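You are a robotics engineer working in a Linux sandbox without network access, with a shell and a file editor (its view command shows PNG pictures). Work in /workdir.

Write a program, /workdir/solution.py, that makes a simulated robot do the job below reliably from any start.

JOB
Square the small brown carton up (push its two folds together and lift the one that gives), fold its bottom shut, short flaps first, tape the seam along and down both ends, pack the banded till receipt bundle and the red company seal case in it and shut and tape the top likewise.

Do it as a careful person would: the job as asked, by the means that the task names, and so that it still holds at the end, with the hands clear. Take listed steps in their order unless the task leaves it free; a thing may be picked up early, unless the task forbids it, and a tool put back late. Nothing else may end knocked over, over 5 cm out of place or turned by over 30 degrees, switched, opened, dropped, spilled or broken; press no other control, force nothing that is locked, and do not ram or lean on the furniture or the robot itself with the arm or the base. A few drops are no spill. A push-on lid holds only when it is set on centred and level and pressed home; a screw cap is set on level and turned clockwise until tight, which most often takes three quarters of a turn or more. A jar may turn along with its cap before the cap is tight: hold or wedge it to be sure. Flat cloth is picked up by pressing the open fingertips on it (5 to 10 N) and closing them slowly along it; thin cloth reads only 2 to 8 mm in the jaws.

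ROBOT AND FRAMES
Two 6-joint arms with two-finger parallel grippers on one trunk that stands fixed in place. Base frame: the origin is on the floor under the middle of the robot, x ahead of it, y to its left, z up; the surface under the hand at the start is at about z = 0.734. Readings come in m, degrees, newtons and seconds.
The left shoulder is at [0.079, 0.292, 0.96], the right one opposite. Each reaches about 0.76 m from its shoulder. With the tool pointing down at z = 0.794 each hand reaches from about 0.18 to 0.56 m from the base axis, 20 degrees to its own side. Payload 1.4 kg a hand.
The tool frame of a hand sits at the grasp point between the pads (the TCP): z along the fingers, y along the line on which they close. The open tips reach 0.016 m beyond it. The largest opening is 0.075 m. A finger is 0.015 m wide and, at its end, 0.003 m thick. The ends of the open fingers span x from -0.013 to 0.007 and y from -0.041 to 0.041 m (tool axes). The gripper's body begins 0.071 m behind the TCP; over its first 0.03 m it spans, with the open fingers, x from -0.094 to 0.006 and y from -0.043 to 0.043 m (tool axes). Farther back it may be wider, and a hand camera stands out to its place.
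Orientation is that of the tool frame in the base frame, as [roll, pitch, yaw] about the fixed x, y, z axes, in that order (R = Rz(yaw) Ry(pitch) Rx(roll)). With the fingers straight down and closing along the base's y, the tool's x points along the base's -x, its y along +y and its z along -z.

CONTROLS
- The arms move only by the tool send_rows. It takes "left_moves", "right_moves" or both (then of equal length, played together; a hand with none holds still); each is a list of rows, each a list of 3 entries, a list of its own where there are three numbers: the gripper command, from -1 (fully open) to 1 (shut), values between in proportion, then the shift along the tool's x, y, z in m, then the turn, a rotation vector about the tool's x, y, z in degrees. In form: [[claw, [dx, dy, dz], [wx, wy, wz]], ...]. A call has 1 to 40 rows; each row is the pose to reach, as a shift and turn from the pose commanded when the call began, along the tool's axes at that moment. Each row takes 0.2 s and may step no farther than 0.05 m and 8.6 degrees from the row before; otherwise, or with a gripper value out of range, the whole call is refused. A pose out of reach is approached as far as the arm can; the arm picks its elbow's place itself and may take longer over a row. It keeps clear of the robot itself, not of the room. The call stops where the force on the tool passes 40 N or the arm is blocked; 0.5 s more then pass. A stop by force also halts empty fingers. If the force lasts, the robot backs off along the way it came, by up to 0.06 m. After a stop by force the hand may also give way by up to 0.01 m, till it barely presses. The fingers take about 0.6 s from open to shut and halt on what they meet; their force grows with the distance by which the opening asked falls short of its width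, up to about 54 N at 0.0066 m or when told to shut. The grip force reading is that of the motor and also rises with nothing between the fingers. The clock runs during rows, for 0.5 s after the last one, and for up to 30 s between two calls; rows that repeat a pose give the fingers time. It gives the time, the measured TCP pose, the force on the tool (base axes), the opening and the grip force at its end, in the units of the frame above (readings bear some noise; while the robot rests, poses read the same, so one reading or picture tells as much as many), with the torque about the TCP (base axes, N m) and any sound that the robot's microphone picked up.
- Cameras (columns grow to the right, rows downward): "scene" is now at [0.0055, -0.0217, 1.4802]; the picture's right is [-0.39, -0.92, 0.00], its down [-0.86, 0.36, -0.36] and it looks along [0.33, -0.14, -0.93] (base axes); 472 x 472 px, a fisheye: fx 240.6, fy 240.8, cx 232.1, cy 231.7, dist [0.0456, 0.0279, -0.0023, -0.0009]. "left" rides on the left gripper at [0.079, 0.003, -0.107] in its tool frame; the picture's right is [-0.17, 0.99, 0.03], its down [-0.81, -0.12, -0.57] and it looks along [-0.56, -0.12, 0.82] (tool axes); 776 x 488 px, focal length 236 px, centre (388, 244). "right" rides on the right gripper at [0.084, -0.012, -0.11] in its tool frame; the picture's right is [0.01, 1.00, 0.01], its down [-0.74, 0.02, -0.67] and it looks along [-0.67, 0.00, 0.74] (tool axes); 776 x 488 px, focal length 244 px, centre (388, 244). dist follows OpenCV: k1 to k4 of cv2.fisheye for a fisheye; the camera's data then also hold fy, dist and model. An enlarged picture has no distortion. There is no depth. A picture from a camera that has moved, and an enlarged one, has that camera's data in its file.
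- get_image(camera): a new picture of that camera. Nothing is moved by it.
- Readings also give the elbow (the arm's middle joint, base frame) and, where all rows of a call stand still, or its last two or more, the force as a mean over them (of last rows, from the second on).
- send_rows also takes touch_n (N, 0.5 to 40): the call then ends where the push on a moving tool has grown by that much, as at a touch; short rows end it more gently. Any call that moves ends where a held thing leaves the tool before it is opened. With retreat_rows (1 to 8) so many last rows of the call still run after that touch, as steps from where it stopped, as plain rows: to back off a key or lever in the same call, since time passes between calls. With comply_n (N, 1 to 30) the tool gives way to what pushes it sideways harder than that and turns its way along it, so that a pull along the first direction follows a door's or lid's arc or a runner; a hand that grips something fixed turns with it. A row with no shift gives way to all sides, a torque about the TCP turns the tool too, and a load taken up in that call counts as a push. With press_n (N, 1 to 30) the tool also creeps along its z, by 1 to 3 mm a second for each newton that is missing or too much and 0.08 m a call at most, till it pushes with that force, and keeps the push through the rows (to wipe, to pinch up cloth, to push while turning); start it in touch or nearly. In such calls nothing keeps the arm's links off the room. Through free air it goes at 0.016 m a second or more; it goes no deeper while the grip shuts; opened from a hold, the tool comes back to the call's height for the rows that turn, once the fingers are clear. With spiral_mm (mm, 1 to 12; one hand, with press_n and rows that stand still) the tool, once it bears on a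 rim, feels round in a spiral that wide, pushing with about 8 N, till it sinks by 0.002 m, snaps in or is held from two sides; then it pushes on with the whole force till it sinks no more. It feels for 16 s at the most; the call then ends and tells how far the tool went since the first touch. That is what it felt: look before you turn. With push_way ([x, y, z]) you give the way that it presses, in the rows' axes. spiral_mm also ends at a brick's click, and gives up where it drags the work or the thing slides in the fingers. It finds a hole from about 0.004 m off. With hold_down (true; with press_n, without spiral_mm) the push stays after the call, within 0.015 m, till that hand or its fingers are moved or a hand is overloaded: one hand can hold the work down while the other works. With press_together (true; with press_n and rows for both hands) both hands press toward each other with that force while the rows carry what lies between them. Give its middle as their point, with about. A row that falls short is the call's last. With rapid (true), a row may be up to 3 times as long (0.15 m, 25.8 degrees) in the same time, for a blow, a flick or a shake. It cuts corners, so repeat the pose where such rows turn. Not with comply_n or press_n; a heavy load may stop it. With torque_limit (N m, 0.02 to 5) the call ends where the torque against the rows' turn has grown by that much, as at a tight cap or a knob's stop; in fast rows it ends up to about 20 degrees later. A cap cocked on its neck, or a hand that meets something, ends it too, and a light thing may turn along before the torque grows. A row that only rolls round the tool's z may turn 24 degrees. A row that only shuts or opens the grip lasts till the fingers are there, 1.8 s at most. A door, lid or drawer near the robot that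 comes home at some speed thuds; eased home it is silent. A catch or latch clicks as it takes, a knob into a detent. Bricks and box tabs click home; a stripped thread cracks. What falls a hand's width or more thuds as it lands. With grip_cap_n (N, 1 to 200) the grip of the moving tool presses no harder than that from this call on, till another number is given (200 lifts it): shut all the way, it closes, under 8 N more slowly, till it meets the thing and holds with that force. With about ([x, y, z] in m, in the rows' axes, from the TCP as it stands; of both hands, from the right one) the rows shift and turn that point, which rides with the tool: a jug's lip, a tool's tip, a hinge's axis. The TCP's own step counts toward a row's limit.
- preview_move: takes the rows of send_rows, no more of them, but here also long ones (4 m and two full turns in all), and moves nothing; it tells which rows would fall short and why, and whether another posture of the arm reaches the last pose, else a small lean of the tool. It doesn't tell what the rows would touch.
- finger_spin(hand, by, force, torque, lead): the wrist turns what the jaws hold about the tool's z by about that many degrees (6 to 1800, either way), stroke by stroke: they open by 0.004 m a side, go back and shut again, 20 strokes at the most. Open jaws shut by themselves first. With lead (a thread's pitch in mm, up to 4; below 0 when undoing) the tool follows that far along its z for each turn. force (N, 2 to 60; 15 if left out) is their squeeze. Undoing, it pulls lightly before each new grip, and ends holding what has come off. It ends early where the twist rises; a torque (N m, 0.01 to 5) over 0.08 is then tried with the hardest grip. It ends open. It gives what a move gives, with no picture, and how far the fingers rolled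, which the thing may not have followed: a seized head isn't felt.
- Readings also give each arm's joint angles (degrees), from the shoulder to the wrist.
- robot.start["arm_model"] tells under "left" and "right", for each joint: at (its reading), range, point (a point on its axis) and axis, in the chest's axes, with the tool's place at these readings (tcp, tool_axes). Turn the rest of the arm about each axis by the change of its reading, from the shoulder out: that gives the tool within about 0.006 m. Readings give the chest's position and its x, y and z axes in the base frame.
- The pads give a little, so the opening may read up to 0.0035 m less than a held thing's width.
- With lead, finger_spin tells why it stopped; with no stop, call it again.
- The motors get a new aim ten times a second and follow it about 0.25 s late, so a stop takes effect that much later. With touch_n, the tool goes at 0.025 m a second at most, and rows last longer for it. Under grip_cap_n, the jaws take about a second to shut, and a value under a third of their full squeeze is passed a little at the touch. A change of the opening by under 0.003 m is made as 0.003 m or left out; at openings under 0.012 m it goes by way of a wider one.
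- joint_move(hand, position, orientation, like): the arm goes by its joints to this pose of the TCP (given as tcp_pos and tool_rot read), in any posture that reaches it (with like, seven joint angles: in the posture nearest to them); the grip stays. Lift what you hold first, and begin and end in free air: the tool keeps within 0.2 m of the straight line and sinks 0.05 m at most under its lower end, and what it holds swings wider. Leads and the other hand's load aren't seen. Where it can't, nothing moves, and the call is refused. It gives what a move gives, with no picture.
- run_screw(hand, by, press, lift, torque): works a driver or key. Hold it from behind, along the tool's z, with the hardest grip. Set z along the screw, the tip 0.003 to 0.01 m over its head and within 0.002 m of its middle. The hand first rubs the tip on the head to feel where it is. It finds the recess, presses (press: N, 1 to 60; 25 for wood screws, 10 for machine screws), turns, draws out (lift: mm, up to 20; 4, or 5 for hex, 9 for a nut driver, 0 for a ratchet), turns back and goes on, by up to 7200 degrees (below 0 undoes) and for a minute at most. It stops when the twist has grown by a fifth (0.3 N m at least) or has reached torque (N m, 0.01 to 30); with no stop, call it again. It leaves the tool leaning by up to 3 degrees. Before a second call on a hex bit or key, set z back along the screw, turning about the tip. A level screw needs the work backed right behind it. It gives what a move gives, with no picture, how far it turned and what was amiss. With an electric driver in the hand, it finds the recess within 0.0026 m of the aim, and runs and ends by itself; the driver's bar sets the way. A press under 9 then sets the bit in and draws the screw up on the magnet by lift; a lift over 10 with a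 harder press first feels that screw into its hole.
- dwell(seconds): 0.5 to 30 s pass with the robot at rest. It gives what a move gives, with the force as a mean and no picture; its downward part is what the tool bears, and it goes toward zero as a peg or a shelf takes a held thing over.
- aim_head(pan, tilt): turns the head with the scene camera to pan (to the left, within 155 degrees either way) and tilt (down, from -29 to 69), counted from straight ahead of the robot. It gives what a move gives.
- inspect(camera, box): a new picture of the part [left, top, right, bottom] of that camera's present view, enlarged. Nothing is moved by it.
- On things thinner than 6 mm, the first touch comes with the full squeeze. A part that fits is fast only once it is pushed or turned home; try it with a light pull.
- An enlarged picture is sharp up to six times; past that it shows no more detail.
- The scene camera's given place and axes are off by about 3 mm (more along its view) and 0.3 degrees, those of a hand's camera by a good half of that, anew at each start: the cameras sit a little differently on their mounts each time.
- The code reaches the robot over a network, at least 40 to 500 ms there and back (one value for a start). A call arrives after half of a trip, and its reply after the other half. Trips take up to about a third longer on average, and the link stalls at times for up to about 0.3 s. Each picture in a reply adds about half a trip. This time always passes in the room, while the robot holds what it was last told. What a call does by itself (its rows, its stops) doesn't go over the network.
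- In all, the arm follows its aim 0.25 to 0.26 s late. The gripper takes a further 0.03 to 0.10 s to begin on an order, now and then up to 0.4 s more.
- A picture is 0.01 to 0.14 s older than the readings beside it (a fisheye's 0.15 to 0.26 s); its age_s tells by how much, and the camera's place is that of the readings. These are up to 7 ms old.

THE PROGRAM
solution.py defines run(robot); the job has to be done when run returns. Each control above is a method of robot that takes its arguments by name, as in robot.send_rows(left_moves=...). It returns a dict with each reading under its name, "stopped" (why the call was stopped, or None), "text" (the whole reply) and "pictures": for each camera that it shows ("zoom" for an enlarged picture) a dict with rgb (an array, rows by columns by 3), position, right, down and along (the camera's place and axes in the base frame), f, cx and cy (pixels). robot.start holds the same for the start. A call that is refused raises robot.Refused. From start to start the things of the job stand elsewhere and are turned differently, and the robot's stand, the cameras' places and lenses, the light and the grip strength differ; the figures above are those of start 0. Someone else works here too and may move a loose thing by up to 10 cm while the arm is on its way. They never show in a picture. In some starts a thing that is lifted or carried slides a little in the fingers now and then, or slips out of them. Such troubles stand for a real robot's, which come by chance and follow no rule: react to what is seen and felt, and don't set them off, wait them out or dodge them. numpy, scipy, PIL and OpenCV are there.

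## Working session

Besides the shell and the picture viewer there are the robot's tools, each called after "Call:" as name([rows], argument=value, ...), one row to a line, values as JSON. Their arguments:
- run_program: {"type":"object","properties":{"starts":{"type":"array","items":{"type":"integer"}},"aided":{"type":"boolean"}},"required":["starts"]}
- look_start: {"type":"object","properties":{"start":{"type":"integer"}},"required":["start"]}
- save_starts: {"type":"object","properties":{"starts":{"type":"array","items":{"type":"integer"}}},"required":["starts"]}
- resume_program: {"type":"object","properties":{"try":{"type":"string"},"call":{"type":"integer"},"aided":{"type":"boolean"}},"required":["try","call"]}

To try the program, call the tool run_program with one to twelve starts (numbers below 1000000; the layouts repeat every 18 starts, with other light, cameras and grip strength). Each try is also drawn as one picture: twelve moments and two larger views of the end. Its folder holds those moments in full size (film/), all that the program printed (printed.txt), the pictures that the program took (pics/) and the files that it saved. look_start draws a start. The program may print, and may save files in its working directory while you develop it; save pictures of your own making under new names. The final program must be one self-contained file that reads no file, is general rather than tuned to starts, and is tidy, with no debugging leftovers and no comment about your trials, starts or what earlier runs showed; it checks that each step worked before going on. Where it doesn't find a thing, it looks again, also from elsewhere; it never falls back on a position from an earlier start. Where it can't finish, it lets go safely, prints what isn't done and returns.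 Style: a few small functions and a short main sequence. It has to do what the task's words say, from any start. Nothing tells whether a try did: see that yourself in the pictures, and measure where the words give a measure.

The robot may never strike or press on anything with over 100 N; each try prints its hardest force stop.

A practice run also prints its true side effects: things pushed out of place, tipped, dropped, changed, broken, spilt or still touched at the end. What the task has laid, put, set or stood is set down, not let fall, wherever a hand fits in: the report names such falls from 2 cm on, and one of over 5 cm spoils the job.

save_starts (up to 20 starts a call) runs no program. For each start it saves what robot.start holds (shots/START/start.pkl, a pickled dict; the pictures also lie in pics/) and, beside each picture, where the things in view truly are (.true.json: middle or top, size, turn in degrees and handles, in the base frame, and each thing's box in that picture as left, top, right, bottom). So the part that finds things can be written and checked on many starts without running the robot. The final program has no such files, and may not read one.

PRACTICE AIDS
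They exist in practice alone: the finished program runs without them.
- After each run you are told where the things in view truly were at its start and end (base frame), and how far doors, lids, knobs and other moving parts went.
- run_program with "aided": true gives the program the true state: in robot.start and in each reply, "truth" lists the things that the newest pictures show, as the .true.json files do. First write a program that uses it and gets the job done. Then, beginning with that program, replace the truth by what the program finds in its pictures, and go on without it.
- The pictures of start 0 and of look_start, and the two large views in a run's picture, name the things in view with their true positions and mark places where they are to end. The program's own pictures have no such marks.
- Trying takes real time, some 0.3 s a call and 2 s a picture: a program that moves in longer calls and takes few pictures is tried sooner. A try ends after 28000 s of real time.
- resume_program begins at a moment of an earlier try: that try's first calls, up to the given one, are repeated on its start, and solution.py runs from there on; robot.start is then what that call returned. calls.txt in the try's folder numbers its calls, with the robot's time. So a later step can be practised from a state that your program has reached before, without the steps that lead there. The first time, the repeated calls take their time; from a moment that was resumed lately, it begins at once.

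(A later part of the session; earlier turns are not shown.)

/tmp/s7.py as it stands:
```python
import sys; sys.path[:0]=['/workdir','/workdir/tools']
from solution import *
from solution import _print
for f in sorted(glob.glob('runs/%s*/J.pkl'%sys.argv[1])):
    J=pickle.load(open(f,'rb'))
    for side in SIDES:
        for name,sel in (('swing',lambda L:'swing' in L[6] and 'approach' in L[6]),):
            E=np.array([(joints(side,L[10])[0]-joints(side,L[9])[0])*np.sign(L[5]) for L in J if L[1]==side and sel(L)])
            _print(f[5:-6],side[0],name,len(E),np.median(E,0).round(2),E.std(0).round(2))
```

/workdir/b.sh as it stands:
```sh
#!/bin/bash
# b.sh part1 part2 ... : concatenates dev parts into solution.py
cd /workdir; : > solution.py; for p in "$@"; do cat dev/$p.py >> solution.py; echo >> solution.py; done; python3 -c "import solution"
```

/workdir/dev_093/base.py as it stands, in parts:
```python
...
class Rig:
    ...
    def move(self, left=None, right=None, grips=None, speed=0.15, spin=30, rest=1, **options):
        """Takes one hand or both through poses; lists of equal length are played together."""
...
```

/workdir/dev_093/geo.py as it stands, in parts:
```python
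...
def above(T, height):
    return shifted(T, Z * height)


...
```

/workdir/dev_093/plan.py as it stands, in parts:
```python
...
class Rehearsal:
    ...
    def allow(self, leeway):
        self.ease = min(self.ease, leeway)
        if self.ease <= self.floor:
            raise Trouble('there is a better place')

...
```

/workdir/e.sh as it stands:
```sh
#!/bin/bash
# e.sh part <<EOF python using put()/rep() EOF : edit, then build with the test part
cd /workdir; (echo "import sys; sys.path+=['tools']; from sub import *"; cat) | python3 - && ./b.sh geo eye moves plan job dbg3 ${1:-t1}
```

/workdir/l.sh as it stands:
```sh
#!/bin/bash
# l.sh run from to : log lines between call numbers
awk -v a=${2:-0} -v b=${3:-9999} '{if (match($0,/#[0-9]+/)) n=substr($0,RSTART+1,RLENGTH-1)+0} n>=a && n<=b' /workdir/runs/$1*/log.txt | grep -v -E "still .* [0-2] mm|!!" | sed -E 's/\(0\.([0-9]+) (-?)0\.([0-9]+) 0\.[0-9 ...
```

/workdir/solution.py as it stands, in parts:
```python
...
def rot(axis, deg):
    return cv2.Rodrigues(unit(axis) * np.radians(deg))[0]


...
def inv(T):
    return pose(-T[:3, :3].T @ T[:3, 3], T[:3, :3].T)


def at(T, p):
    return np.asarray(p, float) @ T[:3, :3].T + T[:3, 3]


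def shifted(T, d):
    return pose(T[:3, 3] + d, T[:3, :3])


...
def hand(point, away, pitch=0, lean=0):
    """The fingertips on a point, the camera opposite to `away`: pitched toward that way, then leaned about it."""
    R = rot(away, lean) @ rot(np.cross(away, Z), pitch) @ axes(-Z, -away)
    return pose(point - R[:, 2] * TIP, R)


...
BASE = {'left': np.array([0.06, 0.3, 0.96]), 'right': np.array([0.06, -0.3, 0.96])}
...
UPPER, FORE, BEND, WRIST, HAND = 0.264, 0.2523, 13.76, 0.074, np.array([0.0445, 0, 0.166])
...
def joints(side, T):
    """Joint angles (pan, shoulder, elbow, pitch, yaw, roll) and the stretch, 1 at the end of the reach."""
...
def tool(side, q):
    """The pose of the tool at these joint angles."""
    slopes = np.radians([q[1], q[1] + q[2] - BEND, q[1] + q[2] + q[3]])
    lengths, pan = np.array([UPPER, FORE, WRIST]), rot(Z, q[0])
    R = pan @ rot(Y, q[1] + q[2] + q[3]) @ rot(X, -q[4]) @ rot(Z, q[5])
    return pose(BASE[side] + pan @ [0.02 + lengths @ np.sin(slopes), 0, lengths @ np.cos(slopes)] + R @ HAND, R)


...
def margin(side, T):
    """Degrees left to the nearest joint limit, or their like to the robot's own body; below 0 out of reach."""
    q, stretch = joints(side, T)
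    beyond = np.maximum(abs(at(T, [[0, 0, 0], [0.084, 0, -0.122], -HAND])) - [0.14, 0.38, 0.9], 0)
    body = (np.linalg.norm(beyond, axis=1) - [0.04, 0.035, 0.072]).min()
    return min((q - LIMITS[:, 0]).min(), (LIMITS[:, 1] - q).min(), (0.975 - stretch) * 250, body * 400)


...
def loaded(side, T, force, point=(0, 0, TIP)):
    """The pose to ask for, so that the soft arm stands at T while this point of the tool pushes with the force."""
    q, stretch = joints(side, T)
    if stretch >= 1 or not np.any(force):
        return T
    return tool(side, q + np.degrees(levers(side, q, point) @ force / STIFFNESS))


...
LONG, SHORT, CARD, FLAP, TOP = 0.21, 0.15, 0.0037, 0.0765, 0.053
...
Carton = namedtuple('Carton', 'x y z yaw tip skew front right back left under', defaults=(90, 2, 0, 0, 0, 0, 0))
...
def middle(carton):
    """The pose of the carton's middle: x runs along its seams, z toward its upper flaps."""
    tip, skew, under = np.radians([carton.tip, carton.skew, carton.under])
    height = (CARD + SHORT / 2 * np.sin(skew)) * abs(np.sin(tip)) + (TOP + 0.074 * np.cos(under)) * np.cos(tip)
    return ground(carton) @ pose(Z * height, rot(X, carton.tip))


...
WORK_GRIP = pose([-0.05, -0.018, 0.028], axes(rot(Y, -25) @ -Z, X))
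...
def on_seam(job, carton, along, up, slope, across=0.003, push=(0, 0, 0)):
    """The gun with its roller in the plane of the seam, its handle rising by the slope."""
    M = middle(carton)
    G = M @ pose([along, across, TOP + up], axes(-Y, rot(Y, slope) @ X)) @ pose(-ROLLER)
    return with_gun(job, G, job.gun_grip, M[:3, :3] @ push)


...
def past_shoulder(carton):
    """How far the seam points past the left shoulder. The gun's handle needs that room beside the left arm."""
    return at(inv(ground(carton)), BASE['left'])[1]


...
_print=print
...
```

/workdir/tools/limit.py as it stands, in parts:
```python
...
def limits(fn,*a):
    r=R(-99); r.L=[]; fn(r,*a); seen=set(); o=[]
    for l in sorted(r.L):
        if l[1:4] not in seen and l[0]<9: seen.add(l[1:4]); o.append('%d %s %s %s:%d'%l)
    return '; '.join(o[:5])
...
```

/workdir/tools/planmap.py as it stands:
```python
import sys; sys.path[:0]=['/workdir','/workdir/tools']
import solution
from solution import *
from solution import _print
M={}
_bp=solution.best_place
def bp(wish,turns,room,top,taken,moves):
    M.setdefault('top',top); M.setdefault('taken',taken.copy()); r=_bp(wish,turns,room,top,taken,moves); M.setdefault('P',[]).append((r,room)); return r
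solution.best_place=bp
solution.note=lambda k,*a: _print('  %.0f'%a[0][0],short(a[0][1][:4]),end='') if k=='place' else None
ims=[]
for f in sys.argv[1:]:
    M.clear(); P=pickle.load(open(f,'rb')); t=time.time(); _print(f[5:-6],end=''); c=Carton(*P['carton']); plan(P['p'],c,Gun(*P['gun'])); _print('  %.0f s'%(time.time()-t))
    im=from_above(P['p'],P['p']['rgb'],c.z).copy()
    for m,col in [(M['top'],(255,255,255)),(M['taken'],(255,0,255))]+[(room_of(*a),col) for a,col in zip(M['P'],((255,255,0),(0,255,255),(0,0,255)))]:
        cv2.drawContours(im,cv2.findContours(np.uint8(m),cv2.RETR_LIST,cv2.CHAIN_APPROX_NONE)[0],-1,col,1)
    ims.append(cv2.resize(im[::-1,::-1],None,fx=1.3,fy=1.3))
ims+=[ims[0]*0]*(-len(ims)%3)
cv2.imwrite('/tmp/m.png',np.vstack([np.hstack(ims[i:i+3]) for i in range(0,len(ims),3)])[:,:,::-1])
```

Call:
run_program(starts=[3,5,7,9,10,13,14,15], aided=true)

```text
start 3: the program ran to its end; ended at 1141 s after 468 calls; force stops 0; side effects: none; picture: runs/094_start3/film.png
truly, at the start (base frame, m): small brown carton middle [0.455, -0.065, 0.724], turned -75.0 degrees; banded till receipt bundle middle [0.528, 0.183, 0.747], turned 130.0 degrees; small brown carton inside top [0.412, -0.076, 0.801], turned -75.0 degrees; red company seal case middle [0.619, 0.2, 0.74], turned -54.0 degrees; small brown carton front bottom flap middle [0.37, -0.088, 0.724], turned to 0.0 degrees (shut 90.0, open 0.0); small brown carton left bottom flap middle [0.366, -0.058, 0.731], turned to 0.0 degrees (shut 90.0, open 0.0); small brown carton back bottom flap middle [0.409, -0.232, 0.733], turned to 0.0 degrees (shut 90.0, open 0.0); small brown carton left wall middle [0.448, -0.035, 0.731], turned to 2.0 degrees (shut 90.0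, open 0.0); small brown carton back wall middle [0.494, -0.209, 0.733], turned to 178.0 degrees (shut 90.0, open 0.0); small brown carton left top flap middle [0.53, -0.013, 0.731], turned to 0.0 degrees (shut 90.0, open 0.0); small brown carton front top flap middle [0.541, -0.041, 0.724], turned to 0.0 degrees (shut 90.0, open 0.0); small brown carton back top flap middle [0.58, -0.186, 0.733], turned to 0.0 degrees (shut 90.0, open 0.0); carton leaflet middle [0.778, -0.192, 0.855], turned -92.0 degrees; outgoing goods tray middle [0.541, 0.24, 0.728], turned -66.0 degrees
truly, at the end (base frame, m): small brown carton middle [0.504, -0.083, 0.775], turned -48.0 degrees; red company seal case middle [0.447, -0.134, 0.781], turned 39.0 degrees
truly, parts that move: small brown carton front bottom flap turns from 90 (shut) to 0 (open) degrees: 0 at the start, -2.1 to 90.5 on the way, 90.2 at the end; small brown carton left bottom flap turns from 90 (shut) to 0 (open) degrees: 0 at the start, 0 to 163.1 on the way, 91.8 at the end; small brown carton back bottom flap turns from 90 (shut) to 0 (open) degrees: 0 at the start, -13.4 to 90.5 on the way, 90.2 at the end; small brown carton left wall turns from 90 (shut) to 0 (open) degrees: 2 at the start, 2 to 135 on the way, 88.4 at the end; small brown carton back wall turns from 90 (shut) to 0 (open) degrees: 178 at the start, 45 to 178 on the way, 91.6 at the end; small brown carton left top flap turns from 90 (shut) to 0 (open) degrees: 0 at the start, -1.4 to 163 on the way, 95.6 at the end; small brown carton front top flap turns from 90 (shut) to 0 (open) degrees: 0 at the start, -12.7 to 90.5 on the way, 90.5 at the end; small brown carton back top flap turns from 90 (shut) to 0 (open) degrees: 0 at the start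, -1 to 90.5 on the way, 90.4 at the end
#468 OK

start 5: the program ran to its end; ended at 1182 s after 448 calls; force stops 0; side effects: none; picture: runs/094_start5/film.png
truly, at the start (base frame, m): small brown carton middle [0.416, -0.154, 0.737], turned -97.0 degrees; banded till receipt bundle middle [0.422, 0.169, 0.761], turned -172.0 degrees; small brown carton inside top [0.372, -0.149, 0.814], turned -97.0 degrees; red company seal case middle [0.522, 0.22, 0.755], turned -51.0 degrees; small brown carton back wall middle [0.399, -0.303, 0.746], turned to 178.0 degrees (shut 90.0, open 0.0); small brown carton back bottom flap middle [0.311, -0.292, 0.746], turned to 0.0 degrees (shut 90.0, open 0.0); small brown carton front bottom flap middle [0.328, -0.143, 0.737], turned to 0.0 degrees (shut 90.0, open 0.0); small brown carton left bottom flap middle [0.336, -0.114, 0.743], turned to 0.0 degrees (shut 90.0, open 0.0); small brown carton left wall middle [0.42, -0.124, 0.743], turned to 2.0 degrees (shut 90.0, open 0.0); small brown carton back top flap middle [0.487, -0.313, 0.746], turned to 0.0 degrees (shut 90.0, open 0.0); small brown carton front top flap middle [0.505, -0.164, 0.737], turned to 0.0 degrees (shut 90.0, open 0.0); small brown carton left top flap middle [0.504, -0.134, 0.743], turned to 0.0 degrees (shut 90.0, open 0.0); outgoing goods tray middle [0.442, 0.223, 0.742], turned -46.0 degrees; carton leaflet middle [0.722, -0.216, 0.868], turned -82.0 degrees; red tape gun middle [0.472, -0.57, 0.764], turned -24.0 degrees
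truly, at the end (base frame, m): small brown carton middle [0.49, -0.077, 0.788], turned -45.0 degrees; red company seal case middle [0.428, -0.135, 0.796], turned 40.0 degrees
truly, parts that move: small brown carton back wall turns from 90 (shut) to 0 (open) degrees: 178 at the start, 50.6 to 178 on the way, 92.6 at the end; small brown carton back bottom flap turns from 90 (shut) to 0 (open) degrees: 0 at the start, -14.2 to 90.5 on the way, 90 at the end; small brown carton front bottom flap turns from 90 (shut) to 0 (open) degrees: 0 at the start, -3.1 to 90.4 on the way, 90 at the end; small brown carton left bottom flap turns from 90 (shut) to 0 (open) degrees: 0 at the start, 0 to 162.4 on the way, 91.6 at the end; small brown carton left wall turns from 90 (shut) to 0 (open) degrees: 2 at the start, 2 to 129.4 on the way, 87.4 at the end; small brown carton back top flap turns from 90 (shut) to 0 (open) degrees: 0 at the start, -0.5 to 90.5 on the way, 90.4 at the end; small brown carton front top flap turns from 90 (shut) to 0 (open) degrees: 0 at the start, -13.7 to 90.5 on the way, 90.4 at the end; small brown carton left top flap turns from 90 (shut) to 0 (open) degrees: 0 at the start, -1.4 to 162.8 on the way, 95.9 at the end
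#448 OK

start 7: the program ran to its end; ended at 688 s after 277 calls; force stops 0; side effects: none; picture: runs/094_start7/film.png
truly, at the start (base frame, m): small brown carton middle [0.475, -0.127, 0.725], turned -95.0 degrees; banded till receipt bundle middle [0.497, 0.194, 0.749], turned 0.0 degrees; small brown carton inside top [0.431, -0.123, 0.802], turned -95.0 degrees; red company seal case middle [0.465, 0.065, 0.741], turned 178.0 degrees; small brown carton back bottom flap middle [0.374, -0.269, 0.734], turned to 0.0 degrees (shut 90.0, open 0.0); small brown carton front bottom flap middle [0.386, -0.119, 0.725], turned to 0.0 degrees (shut 90.0, open 0.0); small brown carton left bottom flap middle [0.393, -0.09, 0.732], turned to 0.0 degrees (shut 90.0, open 0.0); small brown carton back wall middle [0.462, -0.276, 0.734], turned to 178.0 degrees (shut 90.0, open 0.0); small brown carton left wall middle [0.478, -0.097, 0.732], turned to 2.0 degrees (shut 90.0, open 0.0); small brown carton back top flap middle [0.551, -0.284, 0.734], turned to 0.0 degrees (shut 90.0, open 0.0); small brown carton left top flap middle [0.562, -0.104, 0.732], turned to 0.0 degrees (shut 90.0, open 0.0); small brown carton front top flap middle [0.564, -0.134, 0.725], turned to 0.0 degrees (shut 90.0, open 0.0)
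truly, at the end (base frame, m): small brown carton middle [0.464, -0.836, 0.85], turned -52.0 degrees; banded till receipt bundle middle [0.499, 0.203, 0.749], turned -1.0 degrees; small brown carton inside top [0.525, -0.789, 0.895], turned -52.0 degrees; red company seal case middle [0.461, 0.053, 0.741], turned 170.0 degrees; small brown carton left wall middle [0.462, -0.707, 0.85], turned to 87.4 degrees (shut 90.0, open 0.0); red tape gun middle [0.432, -0.634, 0.752], turned 29.0 degrees; small brown carton left bottom flap middle [0.484, -0.739, 0.894], turned to 94.6 degrees (shut 90.0, open 0.0)
truly, parts that move: small brown carton back bottom flap turns from 90 (shut) to 0 (open) degrees: 0 at the start, -14.3 to 90.6 on the way, 90.4 at the end; small brown carton front bottom flap turns from 90 (shut) to 0 (open) degrees: 0 at the start, -2.6 to 90.4 on the way, 90.4 at the end; small brown carton left bottom flap turns from 90 (shut) to 0 (open) degrees: 0 at the start, -0.2 to 162.8 on the way, 94.6 at the end; small brown carton back wall turns from 90 (shut) to 0 (open) degrees: 178 at the start, 45 to 178 on the way, 92.6 at the end; small brown carton left wall turns from 90 (shut) to 0 (open) degrees: 2 at the start, 2 to 135 on the way, 87.4 at the end; small brown carton back top flap turns from 90 (shut) to 0 (open) degrees: 0 at the start, -0.8 to 2.8 on the way, 0.9 at the end; small brown carton left top flap turns from 90 (shut) to 0 (open) degrees: 0 at the start, -1.4 to 0.9 on the way, 0.7 at the end; small brown carton front top flap turns from 90 (shut) to 0 (open) degrees: 0 at the start, -1.1 to 3.5 on the way, 0.8 at the end
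#207   !! ['stopped in row 4 (right hand): the held thing left the tool; the commanded pose is now the measured one'] ['use_gun:1332', 'lift_gun:899', 'move:246']
#209 use_gun: stopped in row 4 (right hand): the held thing left the tool; the commanded pose is now the measured one
#248   !! ['right hand out of reach, approached as far as the arm can: row 2 (row 2: the arm would meet the other arm; short by 0.005 m and 1.0 degrees)'] ['tape:940', 'roll:921', 'move:246']
#250   !! ['right hand out of reach, approached as far as the arm can: row 2 (row 2: the arm would meet the other arm; short by 0.012 m and 0.0 degrees)'] ['use_gun:1334', 'tape:948', 'move:246']
#255 use_gun: an arm falls short
#277 TROUBLE in 5 tape_seam the carton is not to be seen as it should be

start 9: the program ran to its end; ended at 1221 s after 454 calls; force stops 0; side effects: none; picture: runs/094_start9/film.png
truly, at the start (base frame, m): small brown carton middle [0.395, -0.159, 0.726], turned -100.0 degrees; banded till receipt bundle middle [0.442, 0.266, 0.749], turned -109.0 degrees; small brown carton inside top [0.351, -0.151, 0.803], turned -100.0 degrees; red company seal case middle [0.349, 0.257, 0.741], turned -113.0 degrees; outgoing goods tray middle [0.407, 0.217, 0.73], turned 91.0 degrees; small brown carton left bottom flap middle [0.317, -0.114, 0.732], turned to 0.0 degrees (shut 90.0, open 0.0); small brown carton front bottom flap middle [0.307, -0.143, 0.726], turned to 0.0 degrees (shut 90.0, open 0.0); small brown carton left wall middle [0.4, -0.129, 0.732], turned to 2.0 degrees (shut 90.0, open 0.0); small brown carton back bottom flap middle [0.28, -0.29, 0.735], turned to 0.0 degrees (shut 90.0, open 0.0); small brown carton back wall middle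 [0.367, -0.306, 0.735], turned to 178.0 degrees (shut 90.0, open 0.0); small brown carton left top flap middle [0.484, -0.145, 0.732], turned to 0.0 degrees (shut 90.0, open 0.0); small brown carton front top flap middle [0.482, -0.175, 0.726], turned to 0.0 degrees (shut 90.0, open 0.0); small brown carton back top flap middle [0.455, -0.322, 0.735], turned to 0.0 degrees (shut 90.0, open 0.0)
truly, at the end (base frame, m): small brown carton middle [0.505, -0.075, 0.776], turned -46.0 degrees; red company seal case middle [0.443, -0.127, 0.783], turned -136.0 degrees; red tape gun middle [0.448, -0.529, 0.753], turned 24.0 degrees
truly, parts that move: small brown carton left bottom flap turns from 90 (shut) to 0 (open) degrees: 0 at the start, 0 to 164.8 on the way, 90.2 at the end; small brown carton front bottom flap turns from 90 (shut) to 0 (open) degrees: 0 at the start, -7.8 to 90.4 on the way, 90.1 at the end; small brown carton left wall turns from 90 (shut) to 0 (open) degrees: 2 at the start, 2 to 134.5 on the way, 87.4 at the end; small brown carton back bottom flap turns from 90 (shut) to 0 (open) degrees: 0 at the start, -13.2 to 90.6 on the way, 90.1 at the end; small brown carton back wall turns from 90 (shut) to 0 (open) degrees: 178 at the start, 45.5 to 178 on the way, 92.6 at the end; small brown carton left top flap turns from 90 (shut) to 0 (open) degrees: 0 at the start, -1.4 to 163.1 on the way, 96.1 at the end; small brown carton front top flap turns from 90 (shut) to 0 (open) degrees: 0 at the start, -14.3 to 90.5 on the way, 90.5 at the end; small brown carton back top flap turns from 90 (shut) to 0 (open) degrees: 0 at the start, -1 to 90.5 on the way, 90.4 at the end
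#48   !! ["right hand out of reach, approached as far as the arm can: row 7 (row 7: the arm would meet the robot's body; short by 0.005 m and 9.0 degrees)"] ['look_round:629', 'swing:252', 'move:246']
#454 OK

start 10: the program ran to its end; ended at 1149 s after 454 calls; force stops 0; side effects: none; picture: runs/094_start10/film.png
truly, at the start (base frame, m): small brown carton middle [0.433, 0.038, 0.739], turned -107.0 degrees; banded till receipt bundle middle [0.55, 0.358, 0.762], turned 91.0 degrees; small brown carton inside top [0.39, 0.051, 0.816], turned -107.0 degrees; red company seal case middle [0.441, 0.351, 0.755], turned -59.0 degrees; small brown carton back bottom flap middle [0.304, -0.08, 0.748], turned to 0.0 degrees (shut 90.0, open 0.0); small brown carton back wall middle [0.39, -0.105, 0.748], turned to 178.0 degrees (shut 90.0, open 0.0); small brown carton front bottom flap middle [0.347, 0.064, 0.739], turned to 0.0 degrees (shut 90.0, open 0.0); small brown carton left bottom flap middle [0.36, 0.091, 0.746], turned to 0.0 degrees (shut 90.0, open 0.0); outgoing goods tray middle [0.503, 0.307, 0.743], turned 83.0 degrees; small brown carton left wall middle [0.441, 0.067, 0.746], turned to 2.0 degrees (shut 90.0, open 0.0); small brown carton back top flap middle [0.475, -0.131, 0.748], turned to 0.0 degrees (shut 90.0, open 0.0); small brown carton front top flap middle [0.518, 0.013, 0.739], turned to 0.0 degrees (shut 90.0, open 0.0); small brown carton left top flap middle [0.523, 0.043, 0.746], turned to 0.0 degrees (shut 90.0, open 0.0)
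truly, at the end (base frame, m): small brown carton middle [0.487, -0.07, 0.79], turned -45.0 degrees; red company seal case middle [0.428, -0.127, 0.797], turned -136.0 degrees; red tape gun middle [0.423, -0.453, 0.766], turned -21.0 degrees
truly, parts that move: small brown carton back bottom flap turns from 90 (shut) to 0 (open) degrees: 0 at the start, -13.9 to 90.5 on the way, 90.1 at the end; small brown carton back wall turns from 90 (shut) to 0 (open) degrees: 178 at the start, 50.5 to 178 on the way, 92.6 at the end; small brown carton front bottom flap turns from 90 (shut) to 0 (open) degrees: 0 at the start, -7 to 90.4 on the way, 90.1 at the end; small brown carton left bottom flap turns from 90 (shut) to 0 (open) degrees: 0 at the start, 0 to 164 on the way, 90.6 at the end; small brown carton left wall turns from 90 (shut) to 0 (open) degrees: 2 at the start, 2 to 129.5 on the way, 87.4 at the end; small brown carton back top flap turns from 90 (shut) to 0 (open) degrees: 0 at the start, -0.9 to 90.4 on the way, 90.3 at the end; small brown carton front top flap turns from 90 (shut) to 0 (open) degrees: 0 at the start, -14.3 to 90.5 on the way, 90.4 at the end; small brown carton left top flap turns from 90 (shut) to 0 (open) degrees: 0 at the start, -1.4 to 163 on the way, 95.6 at the end
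#454 OK

start 13: the program ran to its end; ended at 1034 s after 450 calls; force stops 0; side effects: none; picture: runs/094_start13/film.png
truly, at the start (base frame, m): small brown carton middle [0.501, -0.122, 0.74], turned -102.0 degrees; banded till receipt bundle middle [0.462, 0.118, 0.762], turned 135.0 degrees; small brown carton inside top [0.458, -0.113, 0.817], turned -102.0 degrees; red company seal case middle [0.538, 0.187, 0.755], turned -95.0 degrees; small brown carton back bottom flap middle [0.382, -0.249, 0.749], turned to 0.0 degrees (shut 90.0, open 0.0); small brown carton right bottom flap middle [0.38, -0.28, 0.743], turned to -0.0 degrees (shut 90.0, open 0.0); small brown carton front bottom flap middle [0.415, -0.103, 0.74], turned to 0.0 degrees (shut 90.0, open 0.0); small brown carton left bottom flap middle [0.425, -0.074, 0.747], turned to 0.0 degrees (shut 90.0, open 0.0); small brown carton back wall middle [0.469, -0.269, 0.749], turned to 178.0 degrees (shut 90.0, open 0.0); small brown carton left wall middle [0.508, -0.093, 0.747], turned to 2.0 degrees (shut 90.0, open 0.0); small brown carton back top flap middle [0.556, -0.288, 0.749], turned to 0.0 degrees (shut 90.0, open 0.0); small brown carton front top flap middle [0.588, -0.141, 0.74], turned to 0.0 degrees (shut 90.0, open 0.0); small brown carton left top flap middle [0.591, -0.111, 0.747], turned to 0.0 degrees (shut 90.0, open 0.0); outgoing goods tray middle [0.482, 0.189, 0.744], turned -61.0 degrees
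truly, at the end (base frame, m): small brown carton middle [0.486, -0.07, 0.791], turned -44.0 degrees; red company seal case middle [0.426, -0.127, 0.796], turned -130.0 degrees
truly, parts that move: small brown carton back bottom flap turns from 90 (shut) to 0 (open) degrees: 0 at the start, -14 to 90.4 on the way, 90.1 at the end; small brown carton right bottom flap turns from 90 (shut) to 0 (open) degrees: -0 at the start, -0 to 163.6 on the way, 89.8 at the end; small brown carton front bottom flap turns from 90 (shut) to 0 (open) degrees: 0 at the start, -4.8 to 90.3 on the way, 90 at the end; small brown carton left bottom flap turns from 90 (shut) to 0 (open) degrees: 0 at the start, 0 to 163.6 on the way, 89.7 at the end; small brown carton back wall turns from 90 (shut) to 0 (open) degrees: 178 at the start, 45.2 to 178 on the way, 92.6 at the end; small brown carton left wall turns from 90 (shut) to 0 (open) degrees: 2 at the start, 2 to 134.8 on the way, 87.4 at the end; small brown carton back top flap turns from 90 (shut) to 0 (open) degrees: 0 at the start, -0.7 to 90.4 on the way, 90.3 at the end; small brown carton front top flap turns from 90 (shut) to 0 (open) degrees: 0 at the start, -15 to 90.4 on the way, 90.4 at the end
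#450 OK

start 14: the program ran to its end; ended at 1123 s after 449 calls; force stops 0; side effects: none; picture: runs/094_start14/film.png
truly, at the start (base frame, m): small brown carton middle [0.408, -0.127, 0.738], turned -98.0 degrees; banded till receipt bundle middle [0.442, 0.266, 0.762], turned -10.0 degrees; small brown carton inside top [0.364, -0.121, 0.815], turned -98.0 degrees; red company seal case middle [0.451, 0.162, 0.753], turned 87.0 degrees; small brown carton back bottom flap middle [0.299, -0.263, 0.747], turned to 0.0 degrees (shut 90.0, open 0.0); small brown carton front bottom flap middle [0.32, -0.114, 0.738], turned to 0.0 degrees (shut 90.0, open 0.0); small brown carton back wall middle [0.386, -0.276, 0.747], turned to 178.0 degrees (shut 90.0, open 0.0); small brown carton left bottom flap middle [0.328, -0.085, 0.744], turned to 0.0 degrees (shut 90.0, open 0.0); small brown carton left wall middle [0.412, -0.098, 0.744], turned to 2.0 degrees (shut 90.0, open 0.0); small brown carton back top flap middle [0.474, -0.288, 0.747], turned to 0.0 degrees (shut 90.0, open 0.0); small brown carton front top flap middle [0.496, -0.14, 0.738], turned to 0.0 degrees (shut 90.0, open 0.0); small brown carton left top flap middle [0.497, -0.11, 0.744], turned to 0.0 degrees (shut 90.0, open 0.0); carton leaflet middle [0.702, -0.152, 0.869], turned -80.0 degrees; outgoing goods tray middle [0.489, 0.218, 0.742], turned -172.0 degrees; red tape gun middle [0.533, -0.516, 0.765], turned -6.0 degrees
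truly, at the end (base frame, m): small brown carton middle [0.485, -0.083, 0.789], turned -48.0 degrees; red company seal case middle [0.426, -0.138, 0.797], turned 42.0 degrees
truly, parts that move: small brown carton back bottom flap turns from 90 (shut) to 0 (open) degrees: 0 at the start, -12.4 to 90.6 on the way, 90 at the end; small brown carton front bottom flap turns from 90 (shut) to 0 (open) degrees: 0 at the start, -6.2 to 90.4 on the way, 90 at the end; small brown carton back wall turns from 90 (shut) to 0 (open) degrees: 178 at the start, 50.1 to 178 on the way, 92.6 at the end; small brown carton left bottom flap turns from 90 (shut) to 0 (open) degrees: 0 at the start, 0 to 164.9 on the way, 90.7 at the end; small brown carton left wall turns from 90 (shut) to 0 (open) degrees: 2 at the start, 2 to 129.8 on the way, 87.4 at the end; small brown carton back top flap turns from 90 (shut) to 0 (open) degrees: 0 at the start, -1.3 to 90.4 on the way, 90.3 at the end; small brown carton front top flap turns from 90 (shut) to 0 (open) degrees: 0 at the start, -14.4 to 90.5 on the way, 90.4 at the end; small brown carton left top flap turns from 90 (shut) to 0 (open) degrees: 0 at the start, -1.4 to 164.3 on the way, 95.8 at the end
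#449 OK

start 15: the program ran to its end; ended at 1130 s after 482 calls; force stops 0; side effects: none; picture: runs/094_start15/film.png
truly, at the start (base frame, m): small brown carton middle [0.493, -0.146, 0.732], turned -100.0 degrees; banded till receipt bundle middle [0.547, 0.153, 0.754], turned -25.0 degrees; small brown carton inside top [0.449, -0.138, 0.808], turned -100.0 degrees; red company seal case middle [0.527, 0.079, 0.747], turned 132.0 degrees; small brown carton back bottom flap middle [0.378, -0.278, 0.741], turned to 0.0 degrees (shut 90.0, open 0.0); small brown carton back wall middle [0.466, -0.294, 0.741], turned to 178.0 degrees (shut 90.0, open 0.0); small brown carton front bottom flap middle [0.405, -0.13, 0.732], turned to 0.0 degrees (shut 90.0, open 0.0); small brown carton left bottom flap middle [0.414, -0.101, 0.738], turned to 0.0 degrees (shut 90.0, open 0.0); small brown carton back top flap middle [0.553, -0.31, 0.741], turned to 0.0 degrees (shut 90.0, open 0.0); small brown carton left wall middle [0.498, -0.117, 0.738], turned to 2.0 degrees (shut 90.0, open 0.0); small brown carton front top flap middle [0.58, -0.162, 0.732], turned to 0.0 degrees (shut 90.0, open 0.0); small brown carton left top flap middle [0.582, -0.132, 0.738], turned to 0.0 degrees (shut 90.0, open 0.0); red tape gun middle [0.533, -0.576, 0.759], turned 13.0 degrees
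truly, at the end (base frame, m): small brown carton middle [0.499, -0.081, 0.782], turned -47.0 degrees; red company seal case middle [0.437, -0.126, 0.788], turned -135.0 degrees
truly, parts that move: small brown carton back bottom flap turns from 90 (shut) to 0 (open) degrees: 0 at the start, -14 to 90.4 on the way, 90.1 at the end; small brown carton back wall turns from 90 (shut) to 0 (open) degrees: 178 at the start, 50.5 to 178 on the way, 92.6 at the end; small brown carton front bottom flap turns from 90 (shut) to 0 (open) degrees: 0 at the start, -6.8 to 90.4 on the way, 90.1 at the end; small brown carton left bottom flap turns from 90 (shut) to 0 (open) degrees: 0 at the start, 0 to 162.9 on the way, 90.5 at the end; small brown carton back top flap turns from 90 (shut) to 0 (open) degrees: 0 at the start, -0.5 to 90.4 on the way, 90.3 at the end; small brown carton left wall turns from 90 (shut) to 0 (open) degrees: 2 at the start, 2 to 129.5 on the way, 87.4 at the end; small brown carton front top flap turns from 90 (shut) to 0 (open) degrees: 0 at the start, -15.8 to 90.4 on the way, 90.4 at the end; small brown carton left top flap turns from 90 (shut) to 0 (open) degrees: 0 at the start, -1.4 to 163.3 on the way, 94.9 at the end
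#482 OK
```

```bash
cd /workdir; sed -n 940p solution.py; grep -m1 place runs/094_start7/log.txt; ./l.sh 094_start7 185 262; python3 /tmp/s7.py 094_start1 | head -4; for d in runs/094*/; do echo $d $(grep -c "  grip" $d/log.txt) $(grep item $d/log.txt | tail -1 | sed -E 's/array|\(|\)|,//g'); done
```

```text
        roll((-0.105, 0.016, 38), (-0.135, 0.014, 30), (-0.135, -0.013, 30), (-0.119, -0.013, 32), speed=0.06)
 place 2 (0.445 -0.130 0.724 -47)
 #199 see 0.87 (442 -124 -48 0 87 50 90 46 91 0) | 
=== #199 t=505 5 tape_seam
 #200 see 0.87 (431 -627 29) | ([0.432, -0.632, 0.752], 28.0, 0)
 #201 see 0.86 (442 -124 -48 0 87 50 90 46 91 0) | 
#209 use_gun: stopped in row 4 (right hand): the held thing left the tool; the commanded pose is now the measured one
 #218 see 0.86 (442 -124 -48 0 87 50 90 46 91 0) | 
 lane [-0.03 -0.01 -0.02 -0.4 -0.57 -0.02 -0.04 -0.02 -0.06 -0.04 -0.04 -0.09 -0.03 -0.06 -0. -0.01 0.02 -0.04 0.06 0.05 0.06 0.02 0.04]
 #220 see 0.83 (433 -625 32) | ([0.434, -0.63, 0.752], 31.0, 0)
 #221 see 0.87 (442 -124 -48 0 87 50 90 46 91 0) | 
 weight 5.2 r e[-12 -1 -28] F[-1 0 -8]
 weight 5.3 r e[-12 -2 -29] F[-2 -1 -9]
 #234 hand 0.73 (446 -123 -49 0 87 51 90 46 91 0) [2. 4. 0.] l e[0 0 0] F[ 3 -2 4] BBF=52 FBF=49 LBF=95 RBF=95 RW=88 [ 0.445 -0.128 0.85 ] y-49.0
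 #236 hand 0.60 (443 -124 -49 0 87 53 90 46 91 0) [0. 0. 0.] l e[ 53 -61 77] F[ 1 -2 17] BBF=89 FBF=90 LBF=95 RBF=95 RW=87 [ 0.445 -0.128 0.85 ] y-49.0
 grip 0.2 -1.9 1.8 1.00 true [ 2. -0. 30.] droop -0.0
 heard rip, rip
 heard rip, rip
 heard rip, rip, rip, rip, rip, rip
 heard rip, rip, rip
 heard rip, snap
#255 use_gun: an arm falls short
094_start10 l swing 22 [-0.01  0.07 -0.02 -0.53 -0.02  0.06] [0.09 0.37 0.4  0.43 0.31 0.17]
094_start10 r swing 18 [-0.05  0.06  0.19 -0.03  0.06  0.1 ] [0.14 0.37 0.32 0.38 0.56 0.2 ]
094_start13 l swing 20 [ 0.16  0.    0.14 -0.27 -0.2   0.03] [0.11 0.44 0.51 0.48 0.34 0.26]
094_start13 r swing 17 [-0.06 -0.1  -0.26  0.23 -0.13  0.11] [0.1  0.43 0.34 0.44 0.44 0.23]
runs/094_start10/ 2 item 'banded' [ 2. -3. 17.] 92.0 0 'red co' [ 1. -3. 52.] 89.0 0
runs/094_start13/ 2 item 'banded' [ 5. -10. 17.] 89.0 0 'red co' [ 2. -3. 50.] 89.0 0
runs/094_start14/ 2 item 'banded' [ 3. -6. 18.] 91.0 0 'red co' [ 1. -3. 54.] 88.0 0
runs/094_start15/ 2 item 'banded' [ 2. -1. 16.] 93.0 0 'red co' [-4. -0. 50.] 90.0 0
runs/094_start3/ 2 item 'banded' [ 5. -1. 17.] 92.0 0 'red co' [ 1. 0. 52.] 88.0 0
runs/094_start5/ 2 item 'banded' [ 2. -5. 17.] 92.0 0 'red co' [ 5. -7. 54.] 88.0 0
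runs/094_start7/ 1
runs/094_start9/ 2 item 'banded' [ 1. -1. 17.] 93.0 0 'red co' [-1. -3. 51.] 90.0 0
```

View /workdir/runs/094_start15/film.png

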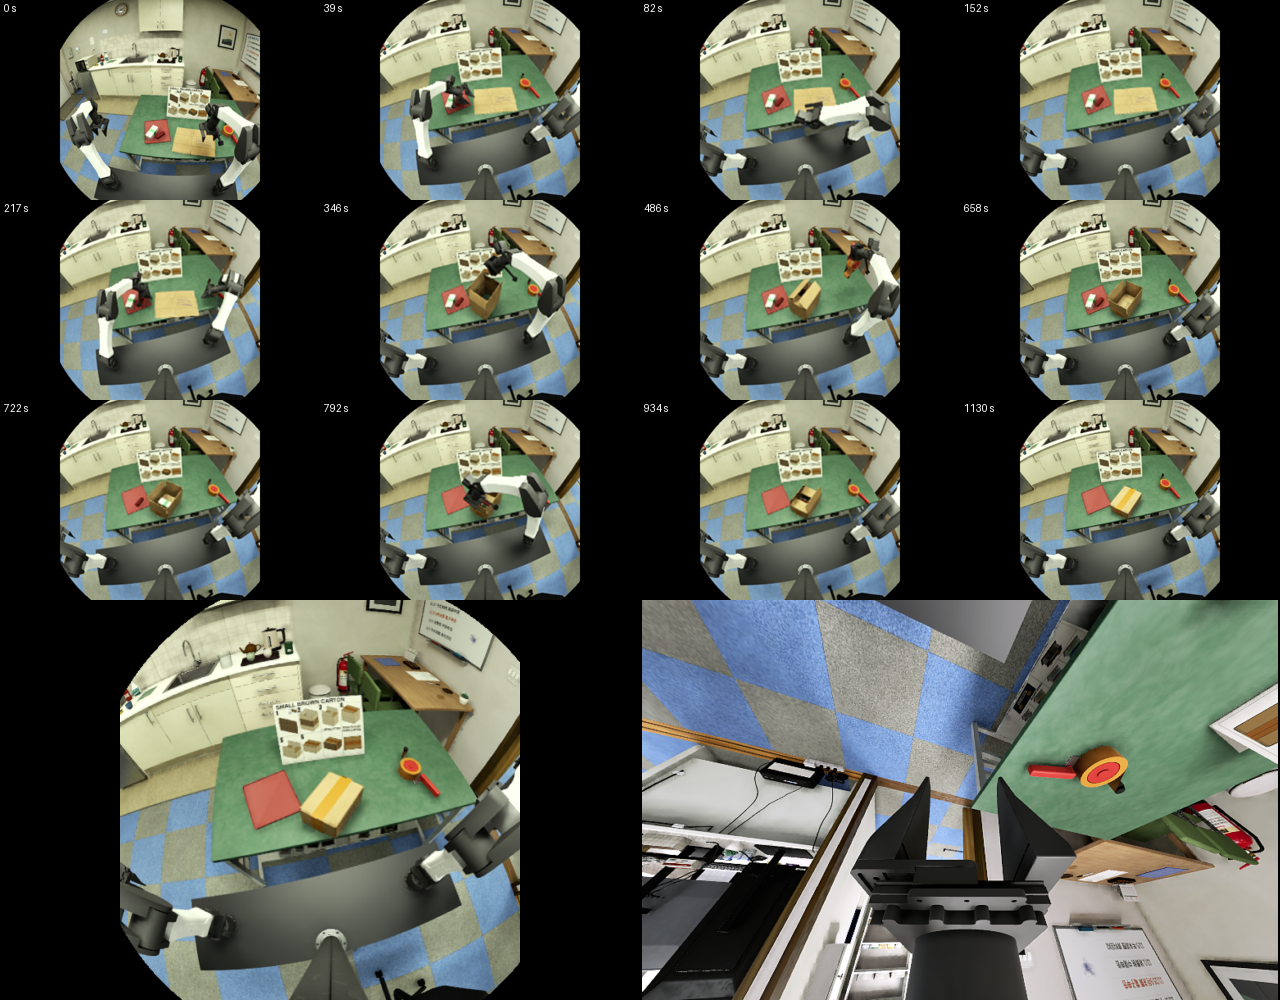

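```bash
cd /workdir && cat > tools/armarm.py <<'E'
import sys; sys.path[:0]=['/workdir','/workdir/tools']
from solution import *
from solution import _print
def chain_(side,q):
    sl=np.radians([q[1],q[1]+q[2]-BEND,q[1]+q[2]+q[3]]); pan=rot(Z,q[0]); P=[BASE[side]+pan@X*.02]
    for l,s in zip((UPPER,FORE,WRIST),sl): P.append(P[-1]+pan@np.array([np.sin(s),0,np.cos(s)])*l)
    return P+[tool(side,q)[:3,3]]
def seg(a,b): return np.linspace(a,b,25)
def dists(ql,qr):
    L=chain_('left',ql); R=chain_('right',qr); G=tool('right',qr)@inv(WORK_GRIP)
    A={n:seg(*p) for n,p in zip(('up','fore','wr','hand'),pairwise(L))}
    B={'handle':seg(*at(G,[[-.1535,-.018,.029],[-.034,-.018,.029]])),'roll':at(G,[[.036,.008,.029]]),'hand':seg(R[3],R[4])}
    return {a+'-'+b:np.linalg.norm(A[a][:,None]-B[b],axis=2).min() for a in A for b in B}
class J: gun_weight=5; gun_grip=WORK_GRIP
def path(c,E,u=-.072,turn=-50,pitch=60,F=16,v=.058):
    cmd=lambda s,T: joints(s,shifted(T,-E[s][6:]))[0]-E[s][:6]
    b=loaded('left',middle(c)@hand([u,v,TOP],rot(Z,turn)@X,pitch),-F*Z)
    R=[on_seam(J,c,*s,push=p) for s,p in (((0,.01,72,.007),-5*Z),((-.1,.01,42,.011),-5*Z),((-.105,.016,38),0*Z),((-.135,.014,30),0*Z),((-.137,-.028,32),0*Z),((-.119,-.061,41),4*X),((-.119,-.058,60),3*X),((-.135,-.05,60),0*X),((-.135,.045,60),0*X))]
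    return [dists(cmd('left',b),cmd('right',T)) for T in R],margin('left',b)
def load(f):
    S=pickle.load(open('/workdir/runs/'+f,'rb')); return Carton(*S['S']['carton'][1]),S['error']
if __name__=='__main__':
    c,E=load('091_start5/S193.pkl')
    for v,yaw in (((-.04,-50,60),-48),((-.07,-50,60),-52),((-.07,-70,60),-52),((-.07,-65,70),-54),((-.04,-70,60),-48),((-.07,-85,65),-50)):
        D,m=path(c._replace(yaw=yaw),E,*v); _print(v,*['%s %.0f'%(k,min(d[k] for d in D)*1e3) for k in D[0]])
    c,E=load('094_start7/S199.pkl'); D,m=path(c,E); _print('start7',*['%s %.0f'%(k,min(d[k] for d in D[:3])*1e3) for k in D[0]])
    for k in ('fore-handle','wr-handle','fore-roll'): _print(k,[round(d[k]*1e3) for d in D])
E
python3 tools/armarm.py
```

```text
(-0.04, -50, 60) up-handle 66 up-roll 233 up-hand 143 fore-handle 74 fore-roll 130 fore-hand 106 wr-handle 135 wr-roll 134 wr-hand 137 hand-handle 156 hand-roll 131 hand-hand 162
(-0.07, -50, 60) up-handle 58 up-roll 240 up-hand 135 fore-handle 60 fore-roll 133 fore-hand 101 wr-handle 132 wr-roll 139 wr-hand 134 hand-handle 146 hand-roll 130 hand-hand 150
(-0.07, -70, 60) up-handle 62 up-roll 159 up-hand 89 fore-handle 71 fore-roll 130 fore-hand 88 wr-handle 187 wr-roll 171 wr-hand 190 hand-handle 179 hand-roll 149 hand-hand 187
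(-0.07, -65, 70) up-handle 63 up-roll 166 up-hand 94 fore-handle 71 fore-roll 141 fore-hand 93 wr-handle 202 wr-roll 187 wr-hand 205 hand-handle 189 hand-roll 162 hand-hand 197
(-0.04, -70, 60) up-handle 79 up-roll 158 up-hand 98 fore-handle 88 fore-roll 132 fore-hand 98 wr-handle 191 wr-roll 173 wr-hand 193 hand-handle 189 hand-roll 157 hand-hand 198
(-0.07, -85, 65) up-handle 88 up-roll 156 up-hand 97 fore-handle 92 fore-roll 137 fore-hand 97 wr-handle 179 wr-roll 167 wr-hand 180 hand-handle 132 hand-roll 96 hand-hand 143
start7 up-handle 110 up-roll 292 up-hand 185 fore-handle 82 fore-roll 145 fore-hand 112 wr-handle 129 wr-roll 143 wr-hand 129 hand-handle 156 hand-roll 147 hand-hand 163
fore-handle [221, 82, 84, 78, 97, 103, 121, 113, 144]
wr-handle [221, 129, 140, 153, 155, 148, 139, 129, 162]
fore-roll [267, 145, 150, 138, 147, 181, 187, 153, 157]
```

```bash
cd /workdir && cat > /tmp/s8.py <<'E'
import sys; sys.path[:0]=['/workdir','/workdir/tools']
from limit import *
from solution import _print
for x,y,yaw in ((.445,-.13,-47),(.445,-.13,-44),(.435,-.15,-47),(.435,-.15,-44),(.435,-.17,-47),(.445,-.11,-41),(.425,-.18,-50),(.455,-.15,-44),(.445,-.17,-47),(.425,-.13,-44)):
    p=Carton(x,y,.734,yaw,0,90); _print(x,y,yaw,'v %.0f'%(1000*past_shoulder(p)),limits(work_standing,p))
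E
python3 /tmp/s8.py; sed -n '843p;847p;938,948p' solution.py | cut -c1-120
```

```text
0.445 -0.13 -47 v 12 -1 J4 r fold:847; 3 stretch r fold:843; 5 bcam r tape:942; 6 J4 l fold:843
0.445 -0.13 -44 v 42 -4 J4 r fold:847; 0 stretch r fold:843; 4 bcam r tape:942; 6 J4 l fold:843
0.435 -0.15 -47 v 33 3 J4 r fold:847; 3 bcam r tape:942; 4 J4 l fold:843
0.435 -0.15 -44 v 63 0 J4 r fold:847; 3 J4 l fold:843; 3 bcam r tape:942; 8 stretch l fold:847
0.435 -0.17 -47 v 46 -1 J4 l fold:843; 2 J4 r fold:847; 2 stretch l fold:847; 3 bcam r tape:942
0.445 -0.11 -41 v 57 -11 J4 r fold:847; 0 stretch r fold:843; 4 bcam r tape:942
0.425 -0.18 -50 v 29 -2 J4 l fold:843; 1 stretch l fold:847; 3 bcam r tape:942; 7 J4 r fold:847
0.455 -0.15 -44 v 49 -10 J4 r fold:847; 0 J4 l fold:843; 1 stretch r fold:843; 3 stretch l fold:847; 6 bcam r tape:942
0.445 -0.17 -47 v 39 -4 J4 l fold:843; -1 J4 r fold:847; -1 stretch l fold:847; 4 stretch r fold:843; 5 bcam r tape:942
0.425 -0.13 -44 v 56 2 bcam r tape:943; 3 J4 r fold:847; 8 J4 l fold:843
        job.move(*map(bent, SIDES, hands(step, force), lead), speed=0.05)
    job.move(*zip(*map(hands, np.linspace(angle, 30, 6)), hands(10, 0, 0.07)), speed=0.1)
        job.move(left=[above(beside, 0.03), beside, loaded('left', beside, -16 * Z)], speed=0.06)
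        roll((0, 0.01, 72, 0.007), (-0.1, 0.01, 42, 0.011), push=-5 * Z)
        roll((-0.105, 0.016, 38), (-0.135, 0.014, 30), (-0.135, -0.013, 30), (-0.119, -0.013, 32), speed=0.06)
        roll((-0.119, -0.013, 32), push=4 * X)
        roll((-0.137, -0.013, 32), (-0.137, -0.028, 32), (-0.119, -0.028, 32), speed=0.06)
        roll((-0.119, -0.028, 32), (-0.119, -0.046, 35), (-0.119, -0.061, 41), push=4 * X)
        roll((-0.119, -0.058, 60), push=3 * X)
        roll((-0.135, -0.05, 60), speed=0.1)
    finally:
        roller = at(job.where('right') @ inv(job.gun_grip), ROLLER)
        job.move(right=[above(job.goal['right'], middle(carton)[2, 3] + TOP + 0.045 - roller[2]), ready], speed=0.1)
```

```bash
cd /workdir && ./e.sh all <<'E'
rep('moves','''        job.move(right=[above(job.goal['right'], middle(carton)[2, 3] + TOP + 0.045 - roller[2]), ready], speed=0.1)
''','''        with suppress(Trouble):
            job.move(right=above(job.goal['right'], middle(carton)[2, 3] + TOP + 0.045 - roller[2]), speed=0.1)
        job.move(right=ready, speed=0.1)
''')
rep('plan','job.allow(300 * past_shoulder(place))','job.allow(150 * (past_shoulder(place) - 0.035))','Carton(0.435, -0.13, carton.z, -50, 0, 90), (-6, -3, 0, 3, 6)','Carton(0.43, -0.14, carton.z, -45, 0, 90), range(-8, 3, 2)')
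rep('job','past_shoulder(carton) > -0.012','past_shoulder(carton) > 0.012')
E
python3 tools/planmap.py runs/091_start{1,2,6,17}/P.pkl runs/094_start{7,15}/P.pkl
```

```text
091_start1  1 (0.440 -0.140 0.727 -45)  2 (0.440 -0.300 0.727 -90)  -2 (0.420 -0.690 0.727 10)  32 s
091_start2  -1 (0.420 -0.170 0.730 -49)  2 (0.390 -0.210 0.730 -100)  4 (0.460 -0.610 0.730 30)  48 s
091_start6  1 (0.430 -0.160 0.731 -45)  3 (0.400 -0.270 0.731 -100)  2 (0.420 -0.670 0.731 10)  39 s
091_start17  0 (0.420 -0.160 0.734 -43)  3 (0.400 -0.270 0.734 -100)  2 (0.420 -0.670 0.734 10)  51 s
094_start7  -0 (0.440 -0.140 0.724 -45)  4 (0.420 -0.200 0.724 -100)  4 (0.440 -0.630 0.724 30)  45 s
094_start15  0 (0.440 -0.140 0.726 -45)  4 (0.430 -0.220 0.726 -100)  3 (0.450 -0.630 0.726 20)  34 s
```

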